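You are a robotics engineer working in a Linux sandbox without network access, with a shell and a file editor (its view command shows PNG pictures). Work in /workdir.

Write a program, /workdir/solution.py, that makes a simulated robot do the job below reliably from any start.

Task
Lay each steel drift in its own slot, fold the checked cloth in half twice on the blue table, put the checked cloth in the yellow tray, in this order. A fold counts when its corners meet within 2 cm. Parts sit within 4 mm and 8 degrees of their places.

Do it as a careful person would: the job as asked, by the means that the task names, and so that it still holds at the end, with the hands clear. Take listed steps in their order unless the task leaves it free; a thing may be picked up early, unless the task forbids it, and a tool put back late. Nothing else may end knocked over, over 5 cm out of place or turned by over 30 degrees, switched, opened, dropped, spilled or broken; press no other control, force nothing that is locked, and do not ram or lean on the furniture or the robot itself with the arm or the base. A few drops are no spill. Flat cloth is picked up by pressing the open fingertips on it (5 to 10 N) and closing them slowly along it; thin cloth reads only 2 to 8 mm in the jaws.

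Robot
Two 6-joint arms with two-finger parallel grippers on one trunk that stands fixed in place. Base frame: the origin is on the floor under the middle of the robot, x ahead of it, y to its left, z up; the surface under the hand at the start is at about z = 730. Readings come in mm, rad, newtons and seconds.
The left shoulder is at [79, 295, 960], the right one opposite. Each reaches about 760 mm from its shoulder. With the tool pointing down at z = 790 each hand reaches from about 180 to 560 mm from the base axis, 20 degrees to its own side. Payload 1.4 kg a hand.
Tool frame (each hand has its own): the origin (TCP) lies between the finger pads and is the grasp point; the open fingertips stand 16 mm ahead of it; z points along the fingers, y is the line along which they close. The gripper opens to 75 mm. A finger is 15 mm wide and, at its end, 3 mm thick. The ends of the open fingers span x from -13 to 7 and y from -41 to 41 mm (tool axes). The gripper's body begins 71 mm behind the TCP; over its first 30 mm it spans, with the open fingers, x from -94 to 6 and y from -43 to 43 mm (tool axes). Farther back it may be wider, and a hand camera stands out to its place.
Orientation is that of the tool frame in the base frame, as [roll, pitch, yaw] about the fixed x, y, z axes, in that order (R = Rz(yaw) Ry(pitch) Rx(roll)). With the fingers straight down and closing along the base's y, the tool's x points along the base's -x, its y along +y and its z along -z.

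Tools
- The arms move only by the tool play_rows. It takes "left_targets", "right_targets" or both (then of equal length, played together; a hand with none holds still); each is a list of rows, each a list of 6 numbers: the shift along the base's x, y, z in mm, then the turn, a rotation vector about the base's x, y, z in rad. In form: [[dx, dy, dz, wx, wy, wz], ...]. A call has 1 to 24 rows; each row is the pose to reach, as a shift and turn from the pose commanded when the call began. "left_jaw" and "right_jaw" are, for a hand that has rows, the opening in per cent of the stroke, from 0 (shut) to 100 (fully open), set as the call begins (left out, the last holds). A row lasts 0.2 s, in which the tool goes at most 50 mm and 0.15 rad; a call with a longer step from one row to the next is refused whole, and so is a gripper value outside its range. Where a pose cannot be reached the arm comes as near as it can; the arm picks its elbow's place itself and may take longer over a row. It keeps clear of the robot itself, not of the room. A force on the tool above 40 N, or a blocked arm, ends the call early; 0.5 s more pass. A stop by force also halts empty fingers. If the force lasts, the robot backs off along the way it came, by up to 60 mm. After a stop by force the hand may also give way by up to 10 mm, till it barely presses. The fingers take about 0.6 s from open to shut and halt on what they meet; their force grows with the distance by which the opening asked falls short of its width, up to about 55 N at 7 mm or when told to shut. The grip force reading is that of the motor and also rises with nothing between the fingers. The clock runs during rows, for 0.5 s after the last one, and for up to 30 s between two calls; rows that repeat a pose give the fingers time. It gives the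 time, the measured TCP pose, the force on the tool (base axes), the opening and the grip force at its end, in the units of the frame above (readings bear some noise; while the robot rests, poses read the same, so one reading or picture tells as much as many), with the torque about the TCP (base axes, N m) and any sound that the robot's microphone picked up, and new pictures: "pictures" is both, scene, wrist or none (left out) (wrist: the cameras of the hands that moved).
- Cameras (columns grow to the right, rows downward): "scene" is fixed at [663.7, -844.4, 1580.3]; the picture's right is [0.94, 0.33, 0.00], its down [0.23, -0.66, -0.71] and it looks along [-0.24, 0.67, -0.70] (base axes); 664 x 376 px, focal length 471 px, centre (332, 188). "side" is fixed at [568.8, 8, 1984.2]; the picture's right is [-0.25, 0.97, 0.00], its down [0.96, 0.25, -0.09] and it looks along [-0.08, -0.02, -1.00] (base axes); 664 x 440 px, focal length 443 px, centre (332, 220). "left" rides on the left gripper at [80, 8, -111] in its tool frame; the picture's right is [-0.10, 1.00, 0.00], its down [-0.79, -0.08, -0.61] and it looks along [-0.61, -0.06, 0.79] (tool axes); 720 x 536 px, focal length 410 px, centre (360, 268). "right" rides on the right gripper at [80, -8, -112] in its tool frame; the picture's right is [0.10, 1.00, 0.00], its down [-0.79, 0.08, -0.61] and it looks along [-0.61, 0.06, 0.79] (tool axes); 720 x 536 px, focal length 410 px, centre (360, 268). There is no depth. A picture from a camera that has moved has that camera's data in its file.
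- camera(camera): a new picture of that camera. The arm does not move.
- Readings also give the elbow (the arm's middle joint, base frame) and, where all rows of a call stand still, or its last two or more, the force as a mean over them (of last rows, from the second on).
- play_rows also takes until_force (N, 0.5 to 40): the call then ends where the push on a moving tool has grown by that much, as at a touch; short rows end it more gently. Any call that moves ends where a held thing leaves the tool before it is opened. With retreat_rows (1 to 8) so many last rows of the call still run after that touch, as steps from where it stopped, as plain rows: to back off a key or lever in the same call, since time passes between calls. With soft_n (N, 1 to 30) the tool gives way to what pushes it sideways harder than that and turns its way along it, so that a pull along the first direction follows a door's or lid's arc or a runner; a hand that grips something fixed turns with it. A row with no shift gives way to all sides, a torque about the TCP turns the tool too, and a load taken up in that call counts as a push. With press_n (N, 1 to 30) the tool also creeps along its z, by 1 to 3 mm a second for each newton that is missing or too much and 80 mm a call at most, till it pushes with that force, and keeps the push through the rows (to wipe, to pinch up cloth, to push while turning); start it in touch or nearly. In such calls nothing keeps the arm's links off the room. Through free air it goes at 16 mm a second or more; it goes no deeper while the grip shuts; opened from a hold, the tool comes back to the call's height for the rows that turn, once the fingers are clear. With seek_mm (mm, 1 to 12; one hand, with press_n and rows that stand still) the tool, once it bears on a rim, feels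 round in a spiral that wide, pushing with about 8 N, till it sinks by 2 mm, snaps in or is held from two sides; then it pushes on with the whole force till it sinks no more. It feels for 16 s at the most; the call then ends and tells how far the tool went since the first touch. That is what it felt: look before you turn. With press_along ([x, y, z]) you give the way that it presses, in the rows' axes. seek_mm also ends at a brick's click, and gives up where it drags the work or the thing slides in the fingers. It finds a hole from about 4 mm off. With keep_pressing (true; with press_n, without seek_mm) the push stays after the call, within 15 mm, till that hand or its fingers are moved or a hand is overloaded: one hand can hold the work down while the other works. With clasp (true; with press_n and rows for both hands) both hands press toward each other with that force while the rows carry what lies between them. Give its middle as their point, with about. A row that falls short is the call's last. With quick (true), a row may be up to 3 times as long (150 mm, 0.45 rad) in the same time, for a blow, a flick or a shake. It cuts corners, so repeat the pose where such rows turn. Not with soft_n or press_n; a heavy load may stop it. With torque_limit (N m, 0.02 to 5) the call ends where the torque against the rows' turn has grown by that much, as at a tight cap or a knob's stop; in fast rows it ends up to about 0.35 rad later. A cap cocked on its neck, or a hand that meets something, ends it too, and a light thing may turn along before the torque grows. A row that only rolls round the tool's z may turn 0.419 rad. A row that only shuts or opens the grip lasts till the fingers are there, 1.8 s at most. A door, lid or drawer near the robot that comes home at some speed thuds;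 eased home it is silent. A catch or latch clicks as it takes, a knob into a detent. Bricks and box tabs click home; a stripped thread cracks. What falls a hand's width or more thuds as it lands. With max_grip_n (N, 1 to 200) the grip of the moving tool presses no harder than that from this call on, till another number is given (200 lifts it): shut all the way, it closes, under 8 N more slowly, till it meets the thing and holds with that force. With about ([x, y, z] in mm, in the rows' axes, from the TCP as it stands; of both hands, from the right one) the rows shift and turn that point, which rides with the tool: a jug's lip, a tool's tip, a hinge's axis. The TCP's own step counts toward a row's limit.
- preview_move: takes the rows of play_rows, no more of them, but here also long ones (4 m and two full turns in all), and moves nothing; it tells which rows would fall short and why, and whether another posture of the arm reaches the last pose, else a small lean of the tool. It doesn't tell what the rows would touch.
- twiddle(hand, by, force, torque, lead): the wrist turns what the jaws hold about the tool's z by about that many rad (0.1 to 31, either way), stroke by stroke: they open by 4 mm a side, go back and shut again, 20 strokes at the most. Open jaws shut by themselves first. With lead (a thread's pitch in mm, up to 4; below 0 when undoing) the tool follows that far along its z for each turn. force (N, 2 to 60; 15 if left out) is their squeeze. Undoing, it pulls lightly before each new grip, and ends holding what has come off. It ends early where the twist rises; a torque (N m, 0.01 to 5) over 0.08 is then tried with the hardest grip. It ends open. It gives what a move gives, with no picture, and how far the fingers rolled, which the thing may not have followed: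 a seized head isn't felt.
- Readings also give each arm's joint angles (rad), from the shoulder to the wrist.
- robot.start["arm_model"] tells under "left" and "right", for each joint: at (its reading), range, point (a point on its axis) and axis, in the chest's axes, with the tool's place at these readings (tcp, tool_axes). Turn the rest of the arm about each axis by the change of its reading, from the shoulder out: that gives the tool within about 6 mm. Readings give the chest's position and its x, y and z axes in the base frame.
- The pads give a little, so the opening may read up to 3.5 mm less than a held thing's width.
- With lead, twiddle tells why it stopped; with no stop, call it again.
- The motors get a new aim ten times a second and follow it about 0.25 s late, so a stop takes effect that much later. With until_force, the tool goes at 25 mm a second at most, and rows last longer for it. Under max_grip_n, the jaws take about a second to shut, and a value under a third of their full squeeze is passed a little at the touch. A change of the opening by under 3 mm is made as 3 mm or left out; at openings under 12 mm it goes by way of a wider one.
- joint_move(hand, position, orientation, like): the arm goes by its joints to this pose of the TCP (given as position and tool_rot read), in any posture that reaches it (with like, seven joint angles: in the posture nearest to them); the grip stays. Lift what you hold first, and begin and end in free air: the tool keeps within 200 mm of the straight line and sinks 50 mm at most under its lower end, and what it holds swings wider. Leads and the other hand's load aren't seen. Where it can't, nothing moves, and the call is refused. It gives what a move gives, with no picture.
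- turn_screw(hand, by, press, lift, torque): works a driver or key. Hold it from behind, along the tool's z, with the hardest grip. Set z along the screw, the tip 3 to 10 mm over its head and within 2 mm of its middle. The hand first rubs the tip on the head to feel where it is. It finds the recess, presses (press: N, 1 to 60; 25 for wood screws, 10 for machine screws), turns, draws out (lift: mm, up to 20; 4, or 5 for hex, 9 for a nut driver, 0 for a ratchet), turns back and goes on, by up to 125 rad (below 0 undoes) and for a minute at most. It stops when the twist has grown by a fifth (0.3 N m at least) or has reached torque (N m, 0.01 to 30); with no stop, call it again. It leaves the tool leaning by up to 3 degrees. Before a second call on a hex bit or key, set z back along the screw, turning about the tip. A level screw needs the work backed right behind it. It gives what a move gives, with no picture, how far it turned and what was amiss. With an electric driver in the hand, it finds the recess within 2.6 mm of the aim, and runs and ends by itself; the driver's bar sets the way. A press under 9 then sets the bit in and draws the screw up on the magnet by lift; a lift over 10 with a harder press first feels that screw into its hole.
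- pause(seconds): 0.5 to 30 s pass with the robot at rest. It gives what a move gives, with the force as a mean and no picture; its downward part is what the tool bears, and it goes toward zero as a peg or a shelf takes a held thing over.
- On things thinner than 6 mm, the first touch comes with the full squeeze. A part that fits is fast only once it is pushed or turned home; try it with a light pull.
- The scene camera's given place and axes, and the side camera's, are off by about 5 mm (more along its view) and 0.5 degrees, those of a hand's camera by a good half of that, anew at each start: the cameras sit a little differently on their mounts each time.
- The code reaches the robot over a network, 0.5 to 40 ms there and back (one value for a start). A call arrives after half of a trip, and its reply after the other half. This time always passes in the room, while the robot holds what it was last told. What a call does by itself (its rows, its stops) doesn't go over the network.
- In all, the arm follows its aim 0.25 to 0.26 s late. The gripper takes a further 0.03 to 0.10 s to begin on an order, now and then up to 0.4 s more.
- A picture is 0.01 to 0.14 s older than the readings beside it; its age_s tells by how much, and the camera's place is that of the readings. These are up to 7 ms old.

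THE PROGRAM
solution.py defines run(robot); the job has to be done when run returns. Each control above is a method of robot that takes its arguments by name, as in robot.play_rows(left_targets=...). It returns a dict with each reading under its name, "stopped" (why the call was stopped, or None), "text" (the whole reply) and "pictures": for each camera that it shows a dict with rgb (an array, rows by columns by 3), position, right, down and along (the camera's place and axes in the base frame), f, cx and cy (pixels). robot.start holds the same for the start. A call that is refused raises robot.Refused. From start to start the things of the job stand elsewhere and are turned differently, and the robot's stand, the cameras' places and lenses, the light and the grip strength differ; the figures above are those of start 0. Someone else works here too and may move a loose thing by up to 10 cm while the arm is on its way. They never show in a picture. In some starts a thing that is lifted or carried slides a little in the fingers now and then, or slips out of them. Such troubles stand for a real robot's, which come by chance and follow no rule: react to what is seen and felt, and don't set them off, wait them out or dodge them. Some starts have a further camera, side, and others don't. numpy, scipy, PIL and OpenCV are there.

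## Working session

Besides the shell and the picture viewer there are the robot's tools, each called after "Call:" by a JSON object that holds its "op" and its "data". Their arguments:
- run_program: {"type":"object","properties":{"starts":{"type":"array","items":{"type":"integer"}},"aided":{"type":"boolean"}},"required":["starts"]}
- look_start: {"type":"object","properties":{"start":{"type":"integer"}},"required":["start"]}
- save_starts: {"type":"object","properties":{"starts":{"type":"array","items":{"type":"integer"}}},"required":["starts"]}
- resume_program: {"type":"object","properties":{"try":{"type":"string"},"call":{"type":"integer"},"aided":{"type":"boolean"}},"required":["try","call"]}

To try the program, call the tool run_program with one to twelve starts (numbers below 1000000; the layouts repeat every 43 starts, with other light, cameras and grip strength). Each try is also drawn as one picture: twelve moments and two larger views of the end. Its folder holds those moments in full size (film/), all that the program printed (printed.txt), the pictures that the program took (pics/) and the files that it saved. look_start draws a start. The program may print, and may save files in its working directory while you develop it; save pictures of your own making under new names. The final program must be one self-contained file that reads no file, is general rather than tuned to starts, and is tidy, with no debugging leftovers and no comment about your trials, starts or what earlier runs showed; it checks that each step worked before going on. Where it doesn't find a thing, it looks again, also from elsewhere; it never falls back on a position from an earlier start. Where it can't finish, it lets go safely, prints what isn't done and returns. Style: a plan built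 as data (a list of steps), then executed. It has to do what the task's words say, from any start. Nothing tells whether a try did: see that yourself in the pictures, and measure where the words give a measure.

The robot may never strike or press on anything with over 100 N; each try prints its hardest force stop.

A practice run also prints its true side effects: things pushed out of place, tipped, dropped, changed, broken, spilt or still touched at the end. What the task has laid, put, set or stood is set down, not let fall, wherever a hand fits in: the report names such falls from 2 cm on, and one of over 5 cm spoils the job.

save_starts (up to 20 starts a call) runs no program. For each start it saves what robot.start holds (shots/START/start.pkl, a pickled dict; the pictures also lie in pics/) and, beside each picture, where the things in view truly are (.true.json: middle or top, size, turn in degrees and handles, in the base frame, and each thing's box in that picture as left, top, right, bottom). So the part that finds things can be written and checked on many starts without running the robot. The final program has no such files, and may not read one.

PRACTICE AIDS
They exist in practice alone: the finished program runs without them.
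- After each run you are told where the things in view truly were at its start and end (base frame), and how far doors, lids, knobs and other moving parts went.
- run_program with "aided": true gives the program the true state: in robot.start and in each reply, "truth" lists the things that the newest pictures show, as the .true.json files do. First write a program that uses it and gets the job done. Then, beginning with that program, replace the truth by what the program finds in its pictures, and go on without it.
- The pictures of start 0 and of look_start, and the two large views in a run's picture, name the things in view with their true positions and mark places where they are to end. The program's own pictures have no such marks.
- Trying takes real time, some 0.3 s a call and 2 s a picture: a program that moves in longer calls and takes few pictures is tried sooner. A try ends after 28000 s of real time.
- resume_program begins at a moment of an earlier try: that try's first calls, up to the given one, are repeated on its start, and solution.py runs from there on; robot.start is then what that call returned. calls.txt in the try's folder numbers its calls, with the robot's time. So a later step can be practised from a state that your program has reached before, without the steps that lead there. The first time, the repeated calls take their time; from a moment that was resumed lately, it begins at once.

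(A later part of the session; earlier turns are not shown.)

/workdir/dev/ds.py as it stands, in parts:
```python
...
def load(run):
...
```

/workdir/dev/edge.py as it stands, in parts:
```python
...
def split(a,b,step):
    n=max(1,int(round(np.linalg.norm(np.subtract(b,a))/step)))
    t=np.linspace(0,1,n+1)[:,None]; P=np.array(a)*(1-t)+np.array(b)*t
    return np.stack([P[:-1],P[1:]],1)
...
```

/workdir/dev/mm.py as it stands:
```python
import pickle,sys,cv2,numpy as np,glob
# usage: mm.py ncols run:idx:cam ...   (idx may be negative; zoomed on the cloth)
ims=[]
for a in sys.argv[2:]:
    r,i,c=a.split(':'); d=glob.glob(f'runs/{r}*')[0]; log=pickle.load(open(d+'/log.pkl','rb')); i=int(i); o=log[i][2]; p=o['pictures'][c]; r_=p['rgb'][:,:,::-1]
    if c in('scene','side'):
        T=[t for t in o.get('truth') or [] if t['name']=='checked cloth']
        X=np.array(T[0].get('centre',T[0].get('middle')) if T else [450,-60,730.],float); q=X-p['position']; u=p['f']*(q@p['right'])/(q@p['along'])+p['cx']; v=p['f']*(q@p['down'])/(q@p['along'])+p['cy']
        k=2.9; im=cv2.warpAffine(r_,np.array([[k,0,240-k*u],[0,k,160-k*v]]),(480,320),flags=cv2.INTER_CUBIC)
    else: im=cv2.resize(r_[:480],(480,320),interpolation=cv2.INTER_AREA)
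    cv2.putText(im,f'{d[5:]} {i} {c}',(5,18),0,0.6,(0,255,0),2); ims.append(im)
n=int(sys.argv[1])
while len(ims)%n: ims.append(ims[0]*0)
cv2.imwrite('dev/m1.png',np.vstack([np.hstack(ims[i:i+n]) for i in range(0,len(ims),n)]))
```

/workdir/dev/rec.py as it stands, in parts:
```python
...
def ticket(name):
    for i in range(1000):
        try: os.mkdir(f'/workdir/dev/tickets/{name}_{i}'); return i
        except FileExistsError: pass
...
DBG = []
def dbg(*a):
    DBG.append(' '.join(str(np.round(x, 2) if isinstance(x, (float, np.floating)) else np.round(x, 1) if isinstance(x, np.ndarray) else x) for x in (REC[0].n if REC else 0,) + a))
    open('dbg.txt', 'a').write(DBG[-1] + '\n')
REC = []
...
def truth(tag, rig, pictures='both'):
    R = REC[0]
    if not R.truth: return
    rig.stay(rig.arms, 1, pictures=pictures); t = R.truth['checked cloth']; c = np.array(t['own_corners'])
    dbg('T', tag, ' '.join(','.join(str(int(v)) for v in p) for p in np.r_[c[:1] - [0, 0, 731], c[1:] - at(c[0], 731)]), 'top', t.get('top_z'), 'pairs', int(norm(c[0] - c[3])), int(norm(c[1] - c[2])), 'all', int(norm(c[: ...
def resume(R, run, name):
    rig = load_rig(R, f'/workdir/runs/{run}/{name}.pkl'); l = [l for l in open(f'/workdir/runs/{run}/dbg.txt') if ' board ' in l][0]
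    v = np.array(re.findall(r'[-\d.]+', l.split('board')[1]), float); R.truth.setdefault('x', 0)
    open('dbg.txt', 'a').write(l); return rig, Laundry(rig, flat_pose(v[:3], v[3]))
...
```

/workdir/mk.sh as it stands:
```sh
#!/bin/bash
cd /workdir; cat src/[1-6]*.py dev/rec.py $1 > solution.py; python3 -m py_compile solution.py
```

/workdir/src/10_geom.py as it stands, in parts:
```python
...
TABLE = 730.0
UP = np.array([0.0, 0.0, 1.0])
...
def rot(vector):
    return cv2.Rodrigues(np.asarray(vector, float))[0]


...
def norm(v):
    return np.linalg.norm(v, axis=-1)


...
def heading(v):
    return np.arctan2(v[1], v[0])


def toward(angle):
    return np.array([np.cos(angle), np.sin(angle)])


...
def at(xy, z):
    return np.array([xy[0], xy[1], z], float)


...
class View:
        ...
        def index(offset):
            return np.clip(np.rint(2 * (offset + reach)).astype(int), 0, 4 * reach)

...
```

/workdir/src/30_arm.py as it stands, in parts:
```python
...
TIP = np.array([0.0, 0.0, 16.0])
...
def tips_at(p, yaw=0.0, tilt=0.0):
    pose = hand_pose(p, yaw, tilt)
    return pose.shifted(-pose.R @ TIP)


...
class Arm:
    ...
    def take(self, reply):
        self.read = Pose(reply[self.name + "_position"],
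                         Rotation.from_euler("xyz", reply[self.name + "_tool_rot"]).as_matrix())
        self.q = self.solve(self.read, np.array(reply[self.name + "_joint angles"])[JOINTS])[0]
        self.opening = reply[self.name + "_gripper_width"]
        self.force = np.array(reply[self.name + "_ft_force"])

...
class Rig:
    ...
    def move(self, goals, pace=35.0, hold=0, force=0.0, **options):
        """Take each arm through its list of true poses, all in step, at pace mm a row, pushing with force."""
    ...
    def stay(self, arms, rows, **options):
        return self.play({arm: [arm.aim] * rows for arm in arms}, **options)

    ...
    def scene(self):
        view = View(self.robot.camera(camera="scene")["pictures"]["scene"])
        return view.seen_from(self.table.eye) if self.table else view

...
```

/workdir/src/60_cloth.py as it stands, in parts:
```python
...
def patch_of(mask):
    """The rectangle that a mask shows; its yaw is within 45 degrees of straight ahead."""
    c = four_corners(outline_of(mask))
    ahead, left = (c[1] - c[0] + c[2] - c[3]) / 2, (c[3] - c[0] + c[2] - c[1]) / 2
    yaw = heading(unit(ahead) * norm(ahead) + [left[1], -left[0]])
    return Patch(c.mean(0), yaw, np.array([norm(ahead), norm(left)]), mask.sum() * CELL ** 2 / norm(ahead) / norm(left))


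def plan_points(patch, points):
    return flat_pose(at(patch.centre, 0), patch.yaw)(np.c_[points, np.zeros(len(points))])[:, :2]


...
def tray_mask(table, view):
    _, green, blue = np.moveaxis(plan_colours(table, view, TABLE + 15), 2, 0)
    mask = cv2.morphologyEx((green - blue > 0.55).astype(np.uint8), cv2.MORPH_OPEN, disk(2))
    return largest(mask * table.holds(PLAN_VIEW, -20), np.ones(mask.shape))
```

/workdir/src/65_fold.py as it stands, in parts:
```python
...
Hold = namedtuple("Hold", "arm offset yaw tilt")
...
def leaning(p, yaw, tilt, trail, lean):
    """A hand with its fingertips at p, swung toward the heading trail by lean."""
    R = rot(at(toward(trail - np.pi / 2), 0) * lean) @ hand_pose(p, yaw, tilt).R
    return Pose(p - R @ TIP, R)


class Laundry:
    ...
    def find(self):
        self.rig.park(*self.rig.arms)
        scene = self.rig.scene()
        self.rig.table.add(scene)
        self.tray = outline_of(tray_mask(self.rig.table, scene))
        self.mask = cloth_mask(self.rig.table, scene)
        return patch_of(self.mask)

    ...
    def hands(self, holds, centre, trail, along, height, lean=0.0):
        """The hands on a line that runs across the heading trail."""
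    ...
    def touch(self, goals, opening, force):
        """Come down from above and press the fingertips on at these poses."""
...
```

Call:
{"op": "resume_program", "data": {"try": "046_start1", "call": 193, "aided": true}}

```text
start 1: the program ran to its end; ended at 361 s after 18 calls; force stops 0; side effects: none; picture: runs/051_start1/film.png
truly, at the start (base frame, mm): long drift middle [380.0, 444.0, 738.0], turned -85.0 degrees; medium drift middle [303.0, 175.0, 738.0], turned 106.0 degrees; short drift middle [384.0, 268.0, 738.0], turned -103.0 degrees; stubby drift middle [452.0, 263.0, 738.0], turned 90.0 degrees; tiny drift middle [380.0, 159.0, 738.0], turned 161.0 degrees; checked cloth middle [485.0, -35.0, 731.0], its own corners [[312.0, 103.0, 731.0], [350.0, -210.0, 731.0], [662.0, -173.0, 731.0], [625.0, 141.0, 731.0]], 100% lying open; blue table top [545.0, 35.0, 730.0], turned -90.0 degrees; yellow tray top [429.0, -353.0, 734.0], turned -86.0 degrees; yellow tray middle [429.0, -353.0, 745.0], turned -86.0 degrees
truly, at the end (base frame, mm): long drift middle [579.0, 385.0, 754.0], turned -180.0 degrees; medium drift middle [579.0, 338.0, 754.0], turned 180.0 degrees; short drift middle [579.0, 290.0, 754.0], turned 0.0 degrees; stubby drift middle [579.0, 241.0, 754.0], turned 0.0 degrees; tiny drift middle [579.0, 193.0, 754.0], turned -179.0 degrees; checked cloth middle [453.0, -274.0, 742.0], its own corners [[500.0, -417.0, 742.0], [551.0, -193.0, 731.0], [551.0, -202.0, 731.0], [502.0, -416.0, 735.0]], 40% lying open; blue table top [545.0, 35.0, 730.0], turned -90.0 degrees; yellow tray top [429.0, -353.0, 734.0], turned -86.0 degrees; yellow tray middle [429.0, -353.0, 745.0], turned -86.0 degrees
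0 V {'inner': 38, 'W': 50, 'bias': 20, 'F': 7}
3 p [ 470.4 -121.5] 0.29 [159.9 160.5] tray [ 433.4 -355.6] 0.06 [224.1 226.2]
10 T pinched 537,-146,25 24,-38,0 24,-40,2 4,-15,16 top 768.0 pairs 17 2 all 52 jaws 20.4 2.4
12 T lifted 552,-168,77 8,-20,0 9,-21,2 -4,-16,64 top 822.0 pairs 21 2 all 79 jaws 20.4 2.4
14 T landed 486,-375,40 65,182,0 65,173,0 2,-15,25 top 771.0 pairs 21 9 all 208 jaws 20.4 2.4
16 T open 500,-417,10 51,224,0 51,215,0 2,1,4 top 765.0 pairs 6 9 all 229 jaws 20.4 59.5
18 T end 500,-417,11 51,224,0 51,215,0 2,1,4 top 765.0 pairs 7 9 all 229 jaws 20.4 59.5
```

```bash
cd /workdir; python3 dev/mm.py 3 051:10:right 051:10:scene 051:12:right
```

```text
(no output)
```

View /workdir/dev/m1.png

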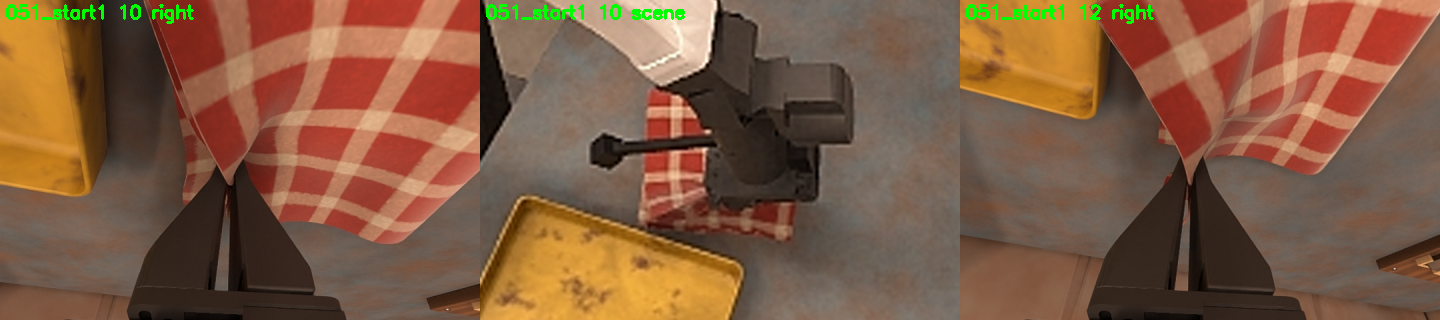

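```bash
cd /workdir; cat > dev/e20.py <<'E'
def go(R):
    k = ticket('m'); V = [dict(), dict(lean=0.32, inner=44, W=56), dict(lean=0.14), dict(lean=0.5, inner=50, W=70)][k % 4]
    P = dict(inner=42, W=50, bias=20, F=7, lean=0.2); P.update(V); dbg('V', P)
    rig, C = resume(R, '046_start1', 'rig3')
    for a in rig.arms: a.take(R.start); a.aim = a.read
    p = C.find(); tray = patch_of(tray_mask(rig.table, rig.scene()))
    trail = p.yaw + np.pi / 2; arm = rig.right
    holds = [Hold(arm, -P['bias'], -np.pi / 2, 0.25)]
    s0 = -p.size[1] / 2 + P['inner']
    C.touch(C.hands(holds, p.centre, trail, s0 - P['W'] / 2, 3, P['lean']), P['W'], P['F'])
    truth('touch', rig)
    rig.stay([arm], 8, jaw=0, max_grip_n=60); truth('pinched', rig)
    t2 = tray.yaw + np.pi / 2
    C.go([C.hands(holds, p.centre, trail, s0 - P['W'] / 2 + d, h, 0.2) for d, h in ((0, 25), (-5, 65))], pace=12); truth('lifted', rig)
    C.go([C.hands(holds, tray.centre, t2, s, h, 0.2) for s, h in ((60, 70), (10, 60), (-40 + 8, 22), (-40, 8))], pace=15); truth('landed', rig)
    rig.stay([arm], 6, jaw=60); truth('open', rig)
    C.go([C.hands(holds, tray.centre, t2, -40, h) for h in (30, 120)], pace=15); truth('end', rig)
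    print(*[l for l in DBG if ' L ' not in l], sep='\n')
E
./mk.sh dev/e20.py
```

```text
(no output)
```

Call:
{"op": "resume_program", "data": {"try": "046_start1", "call": 193, "aided": true}}

```text
start 1: the program ran to its end; ended at 362 s after 19 calls; force stops 0; side effects: none; picture: runs/052_start1/film.png
truly, at the start (base frame, mm): long drift middle [380.0, 444.0, 738.0], turned -85.0 degrees; medium drift middle [303.0, 175.0, 738.0], turned 106.0 degrees; short drift middle [384.0, 268.0, 738.0], turned -103.0 degrees; stubby drift middle [452.0, 263.0, 738.0], turned 90.0 degrees; tiny drift middle [380.0, 159.0, 738.0], turned 161.0 degrees; checked cloth middle [485.0, -35.0, 731.0], its own corners [[312.0, 103.0, 731.0], [350.0, -210.0, 731.0], [662.0, -173.0, 731.0], [625.0, 141.0, 731.0]], 100% lying open; blue table top [545.0, 35.0, 730.0], turned -90.0 degrees; yellow tray top [429.0, -353.0, 734.0], turned -86.0 degrees; yellow tray middle [429.0, -353.0, 745.0], turned -86.0 degrees
truly, at the end (base frame, mm): long drift middle [579.0, 385.0, 754.0], turned -180.0 degrees; medium drift middle [579.0, 338.0, 754.0], turned 180.0 degrees; short drift middle [579.0, 290.0, 754.0], turned 0.0 degrees; stubby drift middle [579.0, 241.0, 754.0], turned 0.0 degrees; tiny drift middle [579.0, 193.0, 754.0], turned -179.0 degrees; checked cloth middle [426.0, -338.0, 739.0], its own corners [[515.0, -394.0, 739.0], [509.0, -385.0, 735.0], [514.0, -388.0, 737.0], [514.0, -400.0, 736.0]], 27% lying open; blue table top [545.0, 35.0, 730.0], turned -90.0 degrees; yellow tray top [429.0, -353.0, 734.0], turned -86.0 degrees; yellow tray middle [429.0, -353.0, 745.0], turned -86.0 degrees
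0 V {'inner': 42, 'W': 50, 'bias': 20, 'F': 7, 'lean': 0.2}
9 T touch 555,-166,5 6,-7,0 8,-7,2 1,-7,3 top 748.0 pairs 7 2 all 11 jaws 20.4 50.0
11 T pinched 565,-162,27 -10,-13,0 -7,-16,7 -3,-5,24 top 767.0 pairs 6 8 all 31 jaws 20.4 3.7
13 T lifted 558,-163,77 -14,-30,32 -6,-24,56 -2,-3,75 top 816.0 pairs 4 26 all 55 jaws 20.4 3.7
15 T landed 514,-387,31 -12,-4,4 -6,-6,8 -4,-4,29 top 771.0 pairs 6 7 all 29 jaws 20.4 3.7
17 T open 515,-394,8 -6,9,4 -1,6,6 -1,-6,5 top 762.0 pairs 6 6 all 15 jaws 20.4 59.8
19 T end 515,-394,8 -6,9,4 -1,6,6 -1,-6,5 top 762.0 pairs 6 6 all 15 jaws 20.4 59.8
```

Call:
{"op": "resume_program", "data": {"try": "046_start1", "call": 193, "aided": true}}

```text
start 1: the program ran to its end; ended at 363 s after 20 calls; force stops 0; side effects: none; picture: runs/053_start1/film.png
truly, at the start (base frame, mm): long drift middle [380.0, 444.0, 738.0], turned -85.0 degrees; medium drift middle [303.0, 175.0, 738.0], turned 106.0 degrees; short drift middle [384.0, 268.0, 738.0], turned -103.0 degrees; stubby drift middle [452.0, 263.0, 738.0], turned 90.0 degrees; tiny drift middle [380.0, 159.0, 738.0], turned 161.0 degrees; checked cloth middle [485.0, -35.0, 731.0], its own corners [[312.0, 103.0, 731.0], [350.0, -210.0, 731.0], [662.0, -173.0, 731.0], [625.0, 141.0, 731.0]], 100% lying open; blue table top [545.0, 35.0, 730.0], turned -90.0 degrees; yellow tray top [429.0, -353.0, 734.0], turned -86.0 degrees; yellow tray middle [429.0, -353.0, 745.0], turned -86.0 degrees
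truly, at the end (base frame, mm): long drift middle [579.0, 385.0, 754.0], turned -180.0 degrees; medium drift middle [579.0, 338.0, 754.0], turned 180.0 degrees; short drift middle [579.0, 290.0, 754.0], turned 0.0 degrees; stubby drift middle [579.0, 241.0, 754.0], turned 0.0 degrees; tiny drift middle [579.0, 193.0, 754.0], turned -179.0 degrees; checked cloth middle [436.0, -304.0, 747.0], its own corners [[511.0, -391.0, 738.0], [520.0, -207.0, 736.0], [513.0, -393.0, 735.0], [511.0, -395.0, 736.0]], 32% lying open; blue table top [545.0, 35.0, 730.0], turned -90.0 degrees; yellow tray top [429.0, -353.0, 734.0], turned -86.0 degrees; yellow tray middle [429.0, -353.0, 745.0], turned -86.0 degrees
0 V {'inner': 44, 'W': 56, 'bias': 20, 'F': 7, 'lean': 0.32}
10 T touch 555,-166,5 6,-7,0 8,-7,2 1,-7,3 top 748.0 pairs 7 2 all 11 jaws 20.4 56.1
12 T pinched 557,-161,9 2,-7,0 5,-7,2 -1,-6,8 top 761.0 pairs 6 3 all 11 jaws 20.4 2.4
14 T lifted 553,-166,57 13,-13,0 5,-13,42 0,-6,56 top 810.0 pairs 6 42 all 59 jaws 20.4 2.4
16 T landed 506,-385,22 14,179,4 6,-8,4 1,-9,14 top 785.0 pairs 12 187 all 188 jaws 20.4 2.4
18 T open 511,-391,7 9,185,5 2,-2,4 -1,-4,5 top 785.0 pairs 4 187 all 189 jaws 20.4 60.2
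20 T end 511,-391,7 9,184,5 2,-2,4 0,-4,5 top 785.0 pairs 4 186 all 188 jaws 20.4 60.2
```

```bash
cd /workdir; python3 - <<'E'
import pickle,cv2,numpy as np
ims=[]
for r,ii in (('052_start1',(9,11,13,19)),('053_start1',(10,12,14,16))):
    log=pickle.load(open(f'runs/{r}/log.pkl','rb'))
    for i in ii:
        a=log[i][2]['pictures']['right']['rgb'][:,:,::-1]
        im=cv2.resize(a[90:330,190:510],(400,300),interpolation=cv2.INTER_CUBIC) if i<19 else cv2.resize(a,(400,300),interpolation=cv2.INTER_AREA)
        cv2.putText(im,f'{r[:3]} {i}',(5,18),0,0.6,(0,255,0),2); ims.append(im)
cv2.imwrite('dev/m1.png',np.vstack([np.hstack(ims[:4]),np.hstack(ims[4:])]))
E
```

```text
(no output)
```

View /workdir/dev/m1.png

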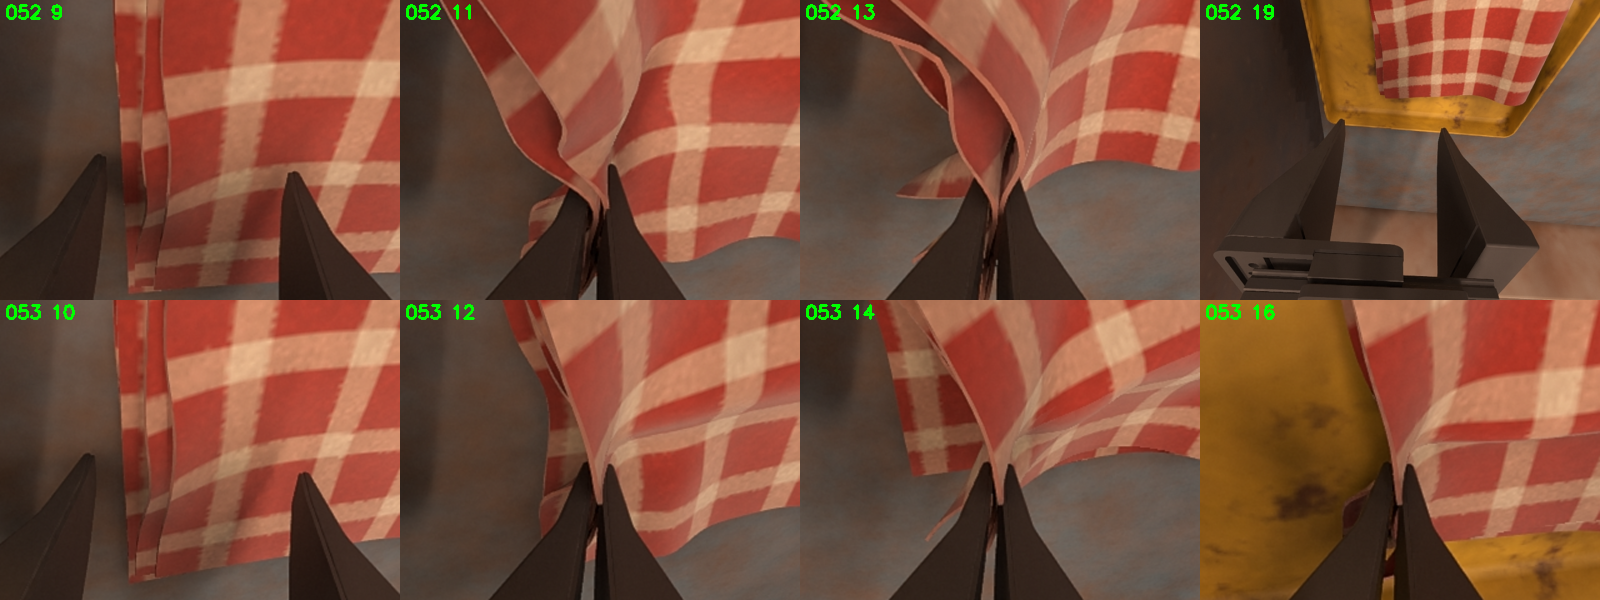

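```bash
cd /workdir; cat > dev/e21.py <<'E'
def go(R):
    k = ticket('n'); Vs = [[dict(), dict(lean=0.25), dict(lean=0.0)], [dict(lean=0.5, inner=36, W=56), dict(lean=0.25, inner=28, W=42), dict(lean=0.8, inner=30, W=56)]][k % 2]
    rig, C = resume(R, '046_start1', 'rig3')
    for a in rig.arms: a.take(R.start); a.aim = a.read
    for V in Vs:
        P = dict(inner=42, W=56, bias=0, F=7, lean=0.12); P.update(V); dbg('V', V)
        p = C.find()
        trail = p.yaw - np.pi / 2; arm = rig.left
        holds = [Hold(arm, P['bias'], np.pi / 2, 0.2)]
        s0 = -p.size[1] / 2 + P['inner'] - P['W'] / 2 * np.cos(P['lean'])
        C.touch(C.hands(holds, p.centre, trail, s0, P['W'] / 2 * np.sin(P['lean']), P['lean']), P['W'], P['F'])
        truth('touch', rig)
        rig.stay([arm], 8, jaw=0, max_grip_n=60); truth('pinched', rig)
        l = max(P['lean'], 0.3)
        C.go([C.hands(holds, p.centre, trail, s0 + d, h, l) for d, h in ((0, 25), (8, 70))], pace=12); truth('lifted', rig)
        C.go([C.hands(holds, p.centre, trail, s0 + d, h, l) for d, h in ((-20, 50), (-36, 22), (-40, 8))], pace=12)
        rig.stay([arm], 6, jaw=50)
        C.go([C.hands(holds, p.centre, trail, s0 + d, h, l) for d, h in ((-60, 25), (-60, 100))], pace=15); truth('end', rig)
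    print(*[l for l in DBG if ' L ' not in l and 'touch' not in l], sep='\n')
E
./mk.sh dev/e21.py
```

```text
(no output)
```

Call:
{"op": "resume_program", "data": {"try": "046_start1", "call": 193, "aided": true}}

```text
start 1: the program ran to its end; ended at 413 s after 47 calls; force stops 0; side effects: none; picture: runs/054_start1/film.png
truly, at the start (base frame, mm): long drift middle [380.0, 444.0, 738.0], turned -85.0 degrees; medium drift middle [303.0, 175.0, 738.0], turned 106.0 degrees; short drift middle [384.0, 268.0, 738.0], turned -103.0 degrees; stubby drift middle [452.0, 263.0, 738.0], turned 90.0 degrees; tiny drift middle [380.0, 159.0, 738.0], turned 161.0 degrees; checked cloth middle [485.0, -35.0, 731.0], its own corners [[312.0, 103.0, 731.0], [350.0, -210.0, 731.0], [662.0, -173.0, 731.0], [625.0, 141.0, 731.0]], 100% lying open; blue table top [545.0, 35.0, 730.0], turned -90.0 degrees; yellow tray top [429.0, -353.0, 734.0], turned -86.0 degrees; yellow tray middle [429.0, -353.0, 745.0], turned -86.0 degrees
truly, at the end (base frame, mm): long drift middle [579.0, 385.0, 754.0], turned -180.0 degrees; medium drift middle [579.0, 338.0, 754.0], turned 180.0 degrees; short drift middle [579.0, 290.0, 754.0], turned 0.0 degrees; stubby drift middle [579.0, 241.0, 754.0], turned 0.0 degrees; tiny drift middle [579.0, 193.0, 754.0], turned -179.0 degrees; checked cloth middle [439.0, -38.0, 734.0], its own corners [[513.0, -73.0, 737.0], [529.0, -103.0, 731.0], [531.0, -104.0, 733.0], [521.0, -105.0, 734.0]], 28% lying open; blue table top [545.0, 35.0, 730.0], turned -90.0 degrees; yellow tray top [429.0, -353.0, 734.0], turned -86.0 degrees; yellow tray middle [429.0, -353.0, 745.0], turned -86.0 degrees
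0 V {}
9 T pinched 545,-147,6 14,-21,0 16,-21,2 8,-21,3 top 754.0 pairs 22 2 all 26 jaws 2.0 30.3
11 T lifted 542,-135,6 15,-23,0 17,-24,2 9,-24,3 top 811.0 pairs 25 3 all 29 jaws 2.0 30.3
15 T end 531,-115,6 19,-27,0 21,-27,2 12,-28,3 top 754.0 pairs 30 2 all 34 jaws 49.6 30.3
15 V {'lean': 0.25}
26 T pinched 531,-111,6 18,-30,0 20,-31,2 11,-31,3 top 754.0 pairs 33 3 all 37 jaws 0.0 30.3
28 T lifted 531,-111,6 18,-30,0 20,-30,2 11,-31,3 top 754.0 pairs 33 2 all 36 jaws 0.0 30.3
32 T end 531,-111,6 18,-30,0 20,-30,2 11,-31,3 top 754.0 pairs 33 2 all 36 jaws 49.3 30.3
32 V {'lean': 0.0}
41 T pinched 523,-111,6 16,-30,0 18,-31,2 8,-31,3 top 754.0 pairs 32 3 all 36 jaws 2.0 30.3
43 T lifted 517,-88,6 17,-29,0 19,-30,2 10,-31,3 top 810.0 pairs 32 3 all 35 jaws 2.0 30.3
47 T end 513,-73,6 16,-30,0 18,-31,2 8,-32,3 top 755.0 pairs 33 3 all 36 jaws 49.6 30.3
```

Call:
{"op": "resume_program", "data": {"try": "046_start1", "call": 193, "aided": true}}

```text
start 1: the program ran to its end; ended at 414 s after 48 calls; force stops 0; side effects: none; picture: runs/055_start1/film.png
truly, at the start (base frame, mm): long drift middle [380.0, 444.0, 738.0], turned -85.0 degrees; medium drift middle [303.0, 175.0, 738.0], turned 106.0 degrees; short drift middle [384.0, 268.0, 738.0], turned -103.0 degrees; stubby drift middle [452.0, 263.0, 738.0], turned 90.0 degrees; tiny drift middle [380.0, 159.0, 738.0], turned 161.0 degrees; checked cloth middle [485.0, -35.0, 731.0], its own corners [[312.0, 103.0, 731.0], [350.0, -210.0, 731.0], [662.0, -173.0, 731.0], [625.0, 141.0, 731.0]], 100% lying open; blue table top [545.0, 35.0, 730.0], turned -90.0 degrees; yellow tray top [429.0, -353.0, 734.0], turned -86.0 degrees; yellow tray middle [429.0, -353.0, 745.0], turned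 -86.0 degrees
truly, at the end (base frame, mm): long drift middle [579.0, 385.0, 754.0], turned -180.0 degrees; medium drift middle [579.0, 338.0, 754.0], turned 180.0 degrees; short drift middle [579.0, 290.0, 754.0], turned 0.0 degrees; stubby drift middle [579.0, 241.0, 754.0], turned 0.0 degrees; tiny drift middle [579.0, 193.0, 754.0], turned -179.0 degrees; checked cloth middle [460.0, -93.0, 733.0], its own corners [[547.0, -135.0, 736.0], [553.0, -148.0, 731.0], [555.0, -148.0, 733.0], [548.0, -147.0, 734.0]], 27% lying open; blue table top [545.0, 35.0, 730.0], turned -90.0 degrees; yellow tray top [429.0, -353.0, 734.0], turned -86.0 degrees; yellow tray middle [429.0, -353.0, 745.0], turned -86.0 degrees
0 V {'lean': 0.5, 'inner': 36, 'W': 56}
9 T pinched 551,-153,5 5,-9,0 7,-10,2 0,-9,3 top 750.0 pairs 9 3 all 12 jaws 0.0 30.3
11 T lifted 550,-153,5 6,-10,0 8,-10,2 1,-9,3 top 748.0 pairs 9 2 all 13 jaws 0.0 30.3
15 T end 550,-153,5 6,-10,0 8,-10,2 1,-9,3 top 748.0 pairs 9 2 all 13 jaws 50.0 30.3
15 V {'lean': 0.25, 'inner': 28, 'W': 42}
26 T pinched 547,-133,5 4,-13,0 6,-13,2 0,-12,3 top 764.0 pairs 12 2 all 14 jaws 0.0 30.3
28 T lifted 547,-135,5 6,-13,0 8,-13,2 1,-12,3 top 751.0 pairs 12 2 all 15 jaws 0.0 30.3
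32 T end 547,-135,5 6,-13,0 8,-13,2 1,-12,3 top 751.0 pairs 12 2 all 15 jaws 50.0 30.3
32 V {'lean': 0.8, 'inner': 30, 'W': 56}
42 T pinched 547,-135,5 6,-13,0 8,-13,2 1,-12,3 top 751.0 pairs 12 2 all 15 jaws 0.0 30.3
44 T lifted 547,-135,5 6,-13,0 8,-13,2 1,-12,3 top 751.0 pairs 12 2 all 15 jaws 0.0 30.3
48 T end 547,-135,5 6,-13,0 8,-13,2 1,-12,3 top 751.0 pairs 12 2 all 15 jaws 49.6 30.3
```

```bash
cd /workdir; cat > dev/zz.py <<'E'
import pickle,cv2,numpy as np,sys,glob
# usage: zz.py ncols run:idx:cam ...  (zoom on the fingertips)
ims=[]
for a in sys.argv[2:]:
    r,i,c=a.split(':'); d=glob.glob(f'runs/{r}*')[0]; log=pickle.load(open(d+'/log.pkl','rb')); i=int(i)
    while c not in log[i][2].get('pictures',{}): i-=1
    im=cv2.resize(log[i][2]['pictures'][c]['rgb'][60:345,170:550,::-1],(380,285),interpolation=cv2.INTER_CUBIC)
    cv2.putText(im,f'{r} {i}',(5,18),0,0.6,(0,255,0),2); ims.append(im)
n=int(sys.argv[1])
while len(ims)%n: ims.append(ims[0]*0)
cv2.imwrite('dev/m1.png',np.vstack([np.hstack(ims[i:i+n]) for i in range(0,len(ims),n)]))
E
python3 dev/zz.py 4 054:7:left 054:9:left 054:11:left 054:26:left 055:7:left 055:9:left 055:26:left 055:40:left
```

```text
(no output)
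```

View /workdir/dev/m1.png

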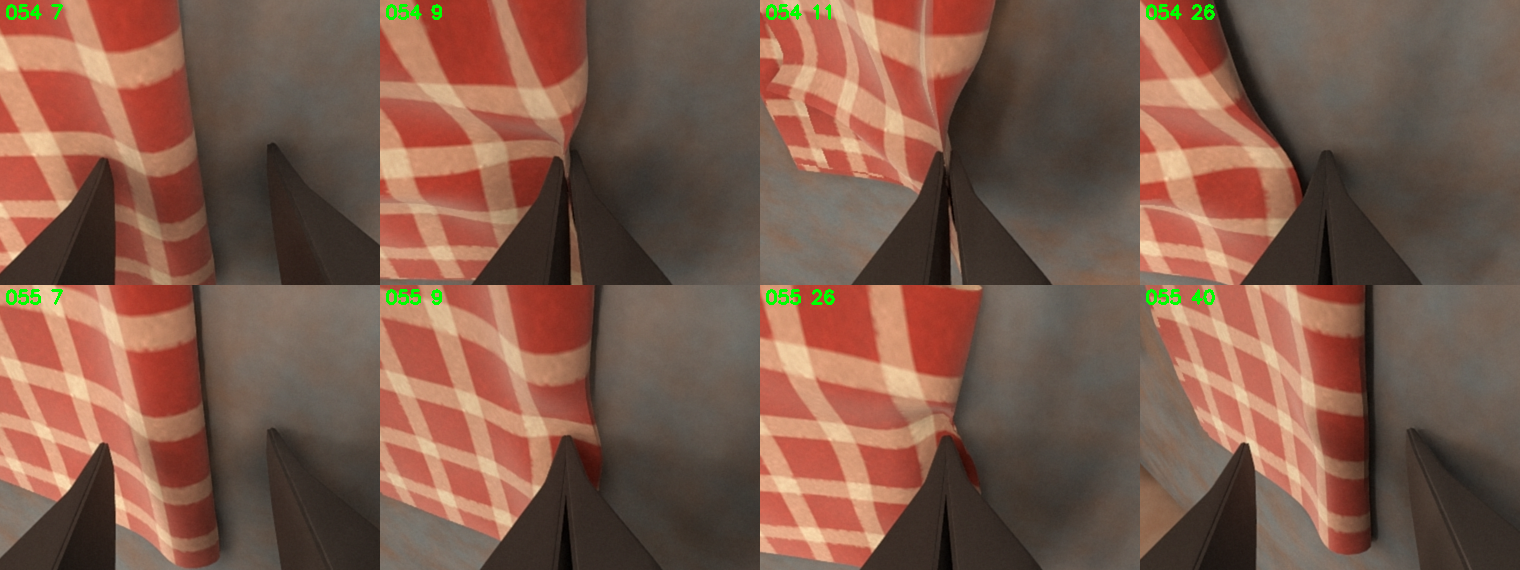

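```bash
cd /workdir; cat > dev/e22.py <<'E'
SETS = [[dict(side='near'), dict(side='near', lean=0.1), dict(side='near', lean=0.25, F=10), dict(side='hem', lean=0.15), dict(side='hem', lean=0.1, F=12)],
        [dict(side='corner', W=60, inner=24, lean=0), dict(side='corner', W=75, inner=30, lean=0, G=7), dict(side='hem', lean=0.12, G=7), dict(side='hem', lean=0.2, G=7, F=12), dict(side='hem', lean=0, W=75, inner=84, F=14)]]
def pinch(rig, C, V):
    P = dict(inner=42, W=50, off=0, F=7, lean=0.17, tilt=0.0, G=60, shift=0); P.update(V); arm = rig.right
    p = C.find(); a, b = p.size / 2
    if P['side'] == 'corner':
        d = toward(p.yaw - np.pi / 4); c = plan_points(p, np.array([[a, -b]]))[0] - d * P['inner']
        pose = lambda h: tips_at(at(c, TABLE + 1 + h), heading(d), P['tilt'])
    else:
        trail = p.yaw + {'near': 0, 'hem': np.pi / 2, 'far': np.pi}[P['side']]; half = b if P['side'] == 'hem' else a
        c = p.centre + toward(trail) * (P['inner'] - half - P['W'] / 2) + P['off'] * toward(trail + np.pi / 2)
        yaw = trail + (np.pi / 2 if P['side'] == 'near' else -np.pi / 2)
        pose = lambda h: leaning(at(c, TABLE + 1 + h + P['W'] / 2 * P['lean']), yaw, P['tilt'], trail, P['lean'])
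    C.touch({arm: pose(0)}, P['W'], P['F'])
    rig.stay([arm], 1, pictures='wrist'); z0 = arm.pose(TIP)[2]
    rig.stay([arm], 8 if P['G'] > 8 else 20, jaw=0, max_grip_n=P['G']); rig.stay([arm], 1, pictures='wrist'); n = REC[0].n; j = arm.opening; z1 = arm.pose(TIP)[2]
    rig.move({arm: [pose(25)]}, pace=10); rig.stay([arm], 1, pictures='both')
    z = np.array(REC[0].truth['checked cloth']['own_corners'])[:, 2] - 731
    rig.move({arm: [pose(6)]}, pace=10); rig.stay([arm], 6, jaw=P['W'] + 10, max_grip_n=60); rig.move({arm: [pose(30), pose(90)]}, pace=15)
    rig.stay([arm], 1, pictures='both'); k = np.array(REC[0].truth['checked cloth']['own_corners']); r = ((k[[0, 3, 2]] - k[1]) @ rot(UP * p.yaw))[:, :2]
    dbg('P', n, *[f'{a}={b}' for a, b in V.items()], '| z', round(z0 - TABLE, 1), round(z1 - TABLE, 1), 'jaw', j, 'lifted', *z.astype(int), 'after', *[f'{x:.0f},{y:.0f}' for x, y in r])
    return norm(k[:, None] - k).max()
def go(R):
    rig, C = resume(R, '046_start1', 'rig3')
    for a in rig.arms: a.take(R.start); a.aim = a.read
    for V in SETS[ticket('o') % len(SETS)]:
        try:
            if pinch(rig, C, V) > 30: break
        except Trouble as e: dbg('P', V, e)
    print(*[l for l in DBG if ' P ' in l], sep='\n')
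E
./mk.sh dev/e22.py
```

```text
(no output)
```

Call:
{"op": "resume_program", "data": {"try": "046_start1", "call": 193, "aided": true}}

```text
start 1: the program ran to its end; ended at 457 s after 81 calls; force stops 0; side effects: none; picture: runs/056_start1/film.png
truly, at the start (base frame, mm): long drift middle [380.0, 444.0, 738.0], turned -85.0 degrees; medium drift middle [303.0, 175.0, 738.0], turned 106.0 degrees; short drift middle [384.0, 268.0, 738.0], turned -103.0 degrees; stubby drift middle [452.0, 263.0, 738.0], turned 90.0 degrees; tiny drift middle [380.0, 159.0, 738.0], turned 161.0 degrees; checked cloth middle [485.0, -35.0, 731.0], its own corners [[312.0, 103.0, 731.0], [350.0, -210.0, 731.0], [662.0, -173.0, 731.0], [625.0, 141.0, 731.0]], 100% lying open; blue table top [545.0, 35.0, 730.0], turned -90.0 degrees; yellow tray top [429.0, -353.0, 734.0], turned -86.0 degrees; yellow tray middle [429.0, -353.0, 745.0], turned -86.0 degrees
truly, at the end (base frame, mm): long drift middle [579.0, 385.0, 754.0], turned -180.0 degrees; medium drift middle [579.0, 338.0, 754.0], turned 180.0 degrees; short drift middle [579.0, 290.0, 754.0], turned 0.0 degrees; stubby drift middle [579.0, 241.0, 754.0], turned 0.0 degrees; tiny drift middle [579.0, 193.0, 754.0], turned -179.0 degrees; checked cloth middle [460.0, -121.0, 734.0], its own corners [[556.0, -158.0, 736.0], [550.0, -166.0, 731.0], [551.0, -168.0, 733.0], [553.0, -166.0, 733.0]], 26% lying open; blue table top [545.0, 35.0, 730.0], turned -90.0 degrees; yellow tray top [429.0, -353.0, 734.0], turned -86.0 degrees; yellow tray middle [429.0, -353.0, 745.0], turned -86.0 degrees
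17 P 11 side=near | z 3.3 5.2 jaw 1.7 lifted 5 0 2 3 after -4,7 -6,2 2,-1
34 P 28 side=near lean=0.1 | z 1.7 4.1 jaw 2.0 lifted 5 0 2 3 after -1,8 -4,1 1,-1
49 P 43 side=near lean=0.25 F=10 | z 4.6 -0.9 jaw 0.0 lifted 5 0 2 3 after 0,8 -3,1 2,-1
66 P 60 side=hem lean=0.15 | z 3.6 3.7 jaw 2.4 lifted 45 0 1 16 after 6,6 -4,-1 -0,-1
81 P 75 side=hem lean=0.1 F=12 | z 1.5 1.6 jaw 3.7 lifted 46 35 42 45 after 7,7 3,-1 1,-2
```

Call:
{"op": "resume_program", "data": {"try": "046_start1", "call": 193, "aided": true}}

```text
start 1: the program ran to its end; ended at 415 s after 51 calls; force stops 0; side effects: none; picture: runs/057_start1/film.png
truly, at the start (base frame, mm): long drift middle [380.0, 444.0, 738.0], turned -85.0 degrees; medium drift middle [303.0, 175.0, 738.0], turned 106.0 degrees; short drift middle [384.0, 268.0, 738.0], turned -103.0 degrees; stubby drift middle [452.0, 263.0, 738.0], turned 90.0 degrees; tiny drift middle [380.0, 159.0, 738.0], turned 161.0 degrees; checked cloth middle [485.0, -35.0, 731.0], its own corners [[312.0, 103.0, 731.0], [350.0, -210.0, 731.0], [662.0, -173.0, 731.0], [625.0, 141.0, 731.0]], 100% lying open; blue table top [545.0, 35.0, 730.0], turned -90.0 degrees; yellow tray top [429.0, -353.0, 734.0], turned -86.0 degrees; yellow tray middle [429.0, -353.0, 745.0], turned -86.0 degrees
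truly, at the end (base frame, mm): long drift middle [579.0, 385.0, 754.0], turned -180.0 degrees; medium drift middle [579.0, 338.0, 754.0], turned 180.0 degrees; short drift middle [579.0, 290.0, 754.0], turned 0.0 degrees; stubby drift middle [579.0, 241.0, 754.0], turned 0.0 degrees; tiny drift middle [579.0, 193.0, 754.0], turned -179.0 degrees; checked cloth middle [485.0, -137.0, 735.0], its own corners [[583.0, -159.0, 736.0], [583.0, -160.0, 731.0], [587.0, -161.0, 733.0], [586.0, -165.0, 733.0]], 26% lying open; blue table top [545.0, 35.0, 730.0], turned -90.0 degrees; yellow tray top [429.0, -353.0, 734.0], turned -86.0 degrees; yellow tray middle [429.0, -353.0, 745.0], turned -86.0 degrees
2 P {'side': 'corner', 'W': 60, 'inner': 24, 'lean': 0} a pose is out of the right arm's reach
4 P {'side': 'corner', 'W': 75, 'inner': 30, 'lean': 0, 'G': 7} a pose is out of the right arm's reach
19 P 13 side=hem lean=0.12 G=7 | z 2.8 2.4 jaw 23.1 lifted 24 10 18 21 after -6,1 -5,-0 2,-1
36 P 30 side=hem lean=0.2 G=7 F=12 | z 4.2 1.2 jaw 21.8 lifted 40 29 33 35 after -4,-0 -4,-2 2,-1
51 P 45 side=hem lean=0 W=75 inner=84 F=14 | z 1.8 4.7 jaw 13.9 lifted 12 0 0 0 after 0,1 1,-6 3,-3
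```

```bash
cd /workdir; python3 dev/zz.py 4 056:75:right 056:77:right 057:30:right 057:32:right 057:43:right 057:45:right 057:47:right 057:51:right
```

```text
(no output)
```

View /workdir/dev/m1.png

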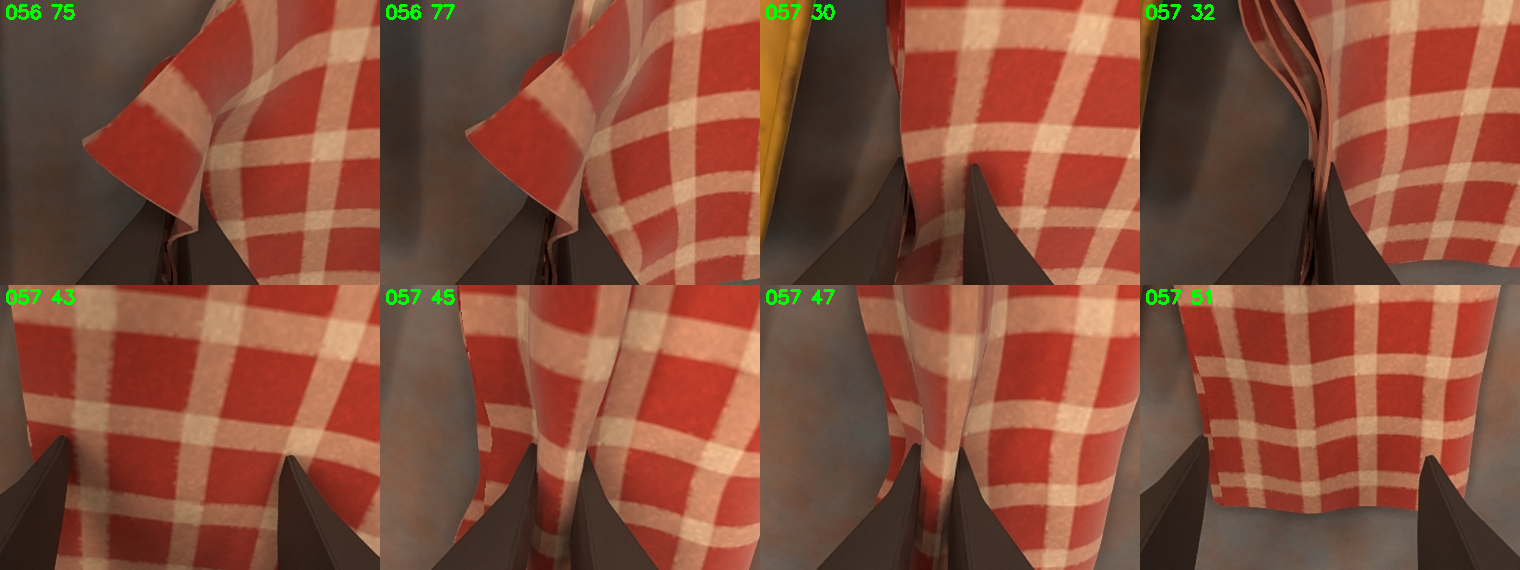

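```bash
cd /workdir; python3 - <<'E'
s=open('dev/e22.py').read()
s='''T=lambda **k: {**dict(side='hem', lean=0, W=75, inner=84, F=14), **k}
H=lambda **k: {**dict(side='hem', lean=0.17, G=7, F=12), **k}
SETS = [[T(), T(tilt=0.25), T(inner=92), T(off=-25), T(F=10), T(F=18, tilt=0.35), T(inner=78), T(W=60, inner=70), T(inner=117), T(side='near', inner=90)],
        [H(), H(tilt=0.25), H(off=-25), H(lean=0.1), H(lean=0.25), H(inner=35, W=44), H(inner=50, W=58), H(F=16), H(tilt=0.35, F=16), H(F=8)]]
'''+s[s.index('def pinch'):]
s=s.replace("*[f'{a}={b}' for a, b in V.items()]","*[f'{a}={b}' for a, b in V.items() if (a, b) not in (H() if 'G' in V else T()).items()]").replace("z = np.array(REC","j2 = arm.opening; z = np.array(REC").replace("'jaw', j,","'jaw', j, j2,").replace("ticket('o')","ticket('p')")
open('dev/e22.py','w').write(s)
E
./mk.sh dev/e22.py
```

```text
(no output)
```

Call:
{"op": "resume_program", "data": {"try": "046_start1", "call": 193, "aided": true}}

```text
start 1: the program ran to its end; ended at 461 s after 82 calls; force stops 0; side effects: none; picture: runs/058_start1/film.png
truly, at the start (base frame, mm): long drift middle [380.0, 444.0, 738.0], turned -85.0 degrees; medium drift middle [303.0, 175.0, 738.0], turned 106.0 degrees; short drift middle [384.0, 268.0, 738.0], turned -103.0 degrees; stubby drift middle [452.0, 263.0, 738.0], turned 90.0 degrees; tiny drift middle [380.0, 159.0, 738.0], turned 161.0 degrees; checked cloth middle [485.0, -35.0, 731.0], its own corners [[312.0, 103.0, 731.0], [350.0, -210.0, 731.0], [662.0, -173.0, 731.0], [625.0, 141.0, 731.0]], 100% lying open; blue table top [545.0, 35.0, 730.0], turned -90.0 degrees; yellow tray top [429.0, -353.0, 734.0], turned -86.0 degrees; yellow tray middle [429.0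, -353.0, 745.0], turned -86.0 degrees
truly, at the end (base frame, mm): long drift middle [579.0, 385.0, 754.0], turned -180.0 degrees; medium drift middle [579.0, 338.0, 754.0], turned 180.0 degrees; short drift middle [579.0, 290.0, 754.0], turned 0.0 degrees; stubby drift middle [579.0, 241.0, 754.0], turned 0.0 degrees; tiny drift middle [579.0, 193.0, 754.0], turned -179.0 degrees; checked cloth middle [496.0, -131.0, 743.0], its own corners [[573.0, -140.0, 731.0], [563.0, -104.0, 731.0], [567.0, -116.0, 731.0], [547.0, -136.0, 731.0]], 19% lying open; blue table top [545.0, 35.0, 730.0], turned -90.0 degrees; yellow tray top [429.0, -353.0, 734.0], turned -86.0 degrees; yellow tray middle [429.0, -353.0, 745.0], turned -86.0 degrees
17 P 11 | z 2.6 3.8 jaw 11.6 7.5 lifted 39 0 2 9 after -15,-8 -4,1 -2,-8
34 P 28 tilt=0.25 | z 3.5 3.9 jaw 7.5 7.5 lifted 36 0 5 8 after -9,-14 -20,-14 2,4
50 P 44 inner=92 | z 2.7 4.5 jaw 8.2 7.8 lifted 0 0 25 2 after -3,-17 -13,-5 1,2
65 P 59 off=-25 | z 1.7 3.3 jaw 7.8 7.5 lifted 17 2 24 30 after 9,2 -14,-7 7,7
82 P 76 F=10 | z 2.2 2.2 jaw 7.8 7.5 lifted 3 20 35 25 after 0,-37 -24,-27 1,-13
```

Call:
{"op": "resume_program", "data": {"try": "046_start1", "call": 193, "aided": true}}

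```text
start 1: the program ran to its end; ended at 617 s after 163 calls; force stops 0; side effects: none; picture: runs/059_start1/film.png
truly, at the start (base frame, mm): long drift middle [380.0, 444.0, 738.0], turned -85.0 degrees; medium drift middle [303.0, 175.0, 738.0], turned 106.0 degrees; short drift middle [384.0, 268.0, 738.0], turned -103.0 degrees; stubby drift middle [452.0, 263.0, 738.0], turned 90.0 degrees; tiny drift middle [380.0, 159.0, 738.0], turned 161.0 degrees; checked cloth middle [485.0, -35.0, 731.0], its own corners [[312.0, 103.0, 731.0], [350.0, -210.0, 731.0], [662.0, -173.0, 731.0], [625.0, 141.0, 731.0]], 100% lying open; blue table top [545.0, 35.0, 730.0], turned -90.0 degrees; yellow tray top [429.0, -353.0, 734.0], turned -86.0 degrees; yellow tray middle [429.0, -353.0, 745.0], turned -86.0 degrees
truly, at the end (base frame, mm): long drift middle [579.0, 385.0, 754.0], turned -180.0 degrees; medium drift middle [579.0, 338.0, 754.0], turned 180.0 degrees; short drift middle [579.0, 290.0, 754.0], turned 0.0 degrees; stubby drift middle [579.0, 241.0, 754.0], turned 0.0 degrees; tiny drift middle [579.0, 193.0, 754.0], turned -179.0 degrees; checked cloth middle [437.0, -135.0, 735.0], its own corners [[538.0, -117.0, 735.0], [535.0, -101.0, 731.0], [537.0, -107.0, 733.0], [541.0, -118.0, 733.0]], 27% lying open; blue table top [545.0, 35.0, 730.0], turned -90.0 degrees; yellow tray top [429.0, -353.0, 734.0], turned -86.0 degrees; yellow tray middle [429.0, -353.0, 745.0], turned -86.0 degrees
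  STOP 12 stopped in row 7 (right hand): the held thing left the tool; the commanded pose is now the measured one
  STOP 27 stopped in row 8 (right hand): the held thing left the tool; the commanded pose is now the measured one
17 P 11 | z 3.5 1.2 jaw 25.2 4.1 lifted 23 11 17 19 after -6,5 -5,0 1,-1
32 P 26 tilt=0.25 | z 4.5 2.0 jaw 24.8 2.0 lifted 14 0 2 3 after -7,5 -3,1 1,-0
49 P 43 off=-25 | z 3.1 1.1 jaw 22.4 4.4 lifted 38 25 31 32 after -6,2 -4,1 1,-0
66 P 60 lean=0.1 | z 1.5 0.6 jaw 15.3 15.0 lifted 39 0 14 24 after -2,2 -0,-1 4,0
81 P 75 lean=0.25 | z 5.1 1.0 jaw 17.3 3.7 lifted 47 0 43 46 after -7,-1 -5,-4 0,-2
97 P 91 inner=35 W=44 | z 2.5 0.8 jaw 24.1 4.1 lifted 34 22 28 31 after -7,0 -5,-2 -0,-1
114 P 108 inner=50 W=58 | z 3.9 0.5 jaw 23.8 4.8 lifted 54 36 42 48 after -7,-5 -3,-4 2,-1
130 P 124 F=16 | z 5.5 1.8 jaw 0.0 0.0 lifted 5 0 2 3 after -7,-3 -6,-3 1,-2
146 P 140 F=16 tilt=0.35 | z 4.2 1.8 jaw 23.5 3.7 lifted 60 0 1 3 after -8,-13 -6,-16 -2,-5
163 P 157 F=8 | z 3.2 1.1 jaw 16.7 2.0 lifted 4 0 2 2 after 11,-12 14,-12 5,-4
```

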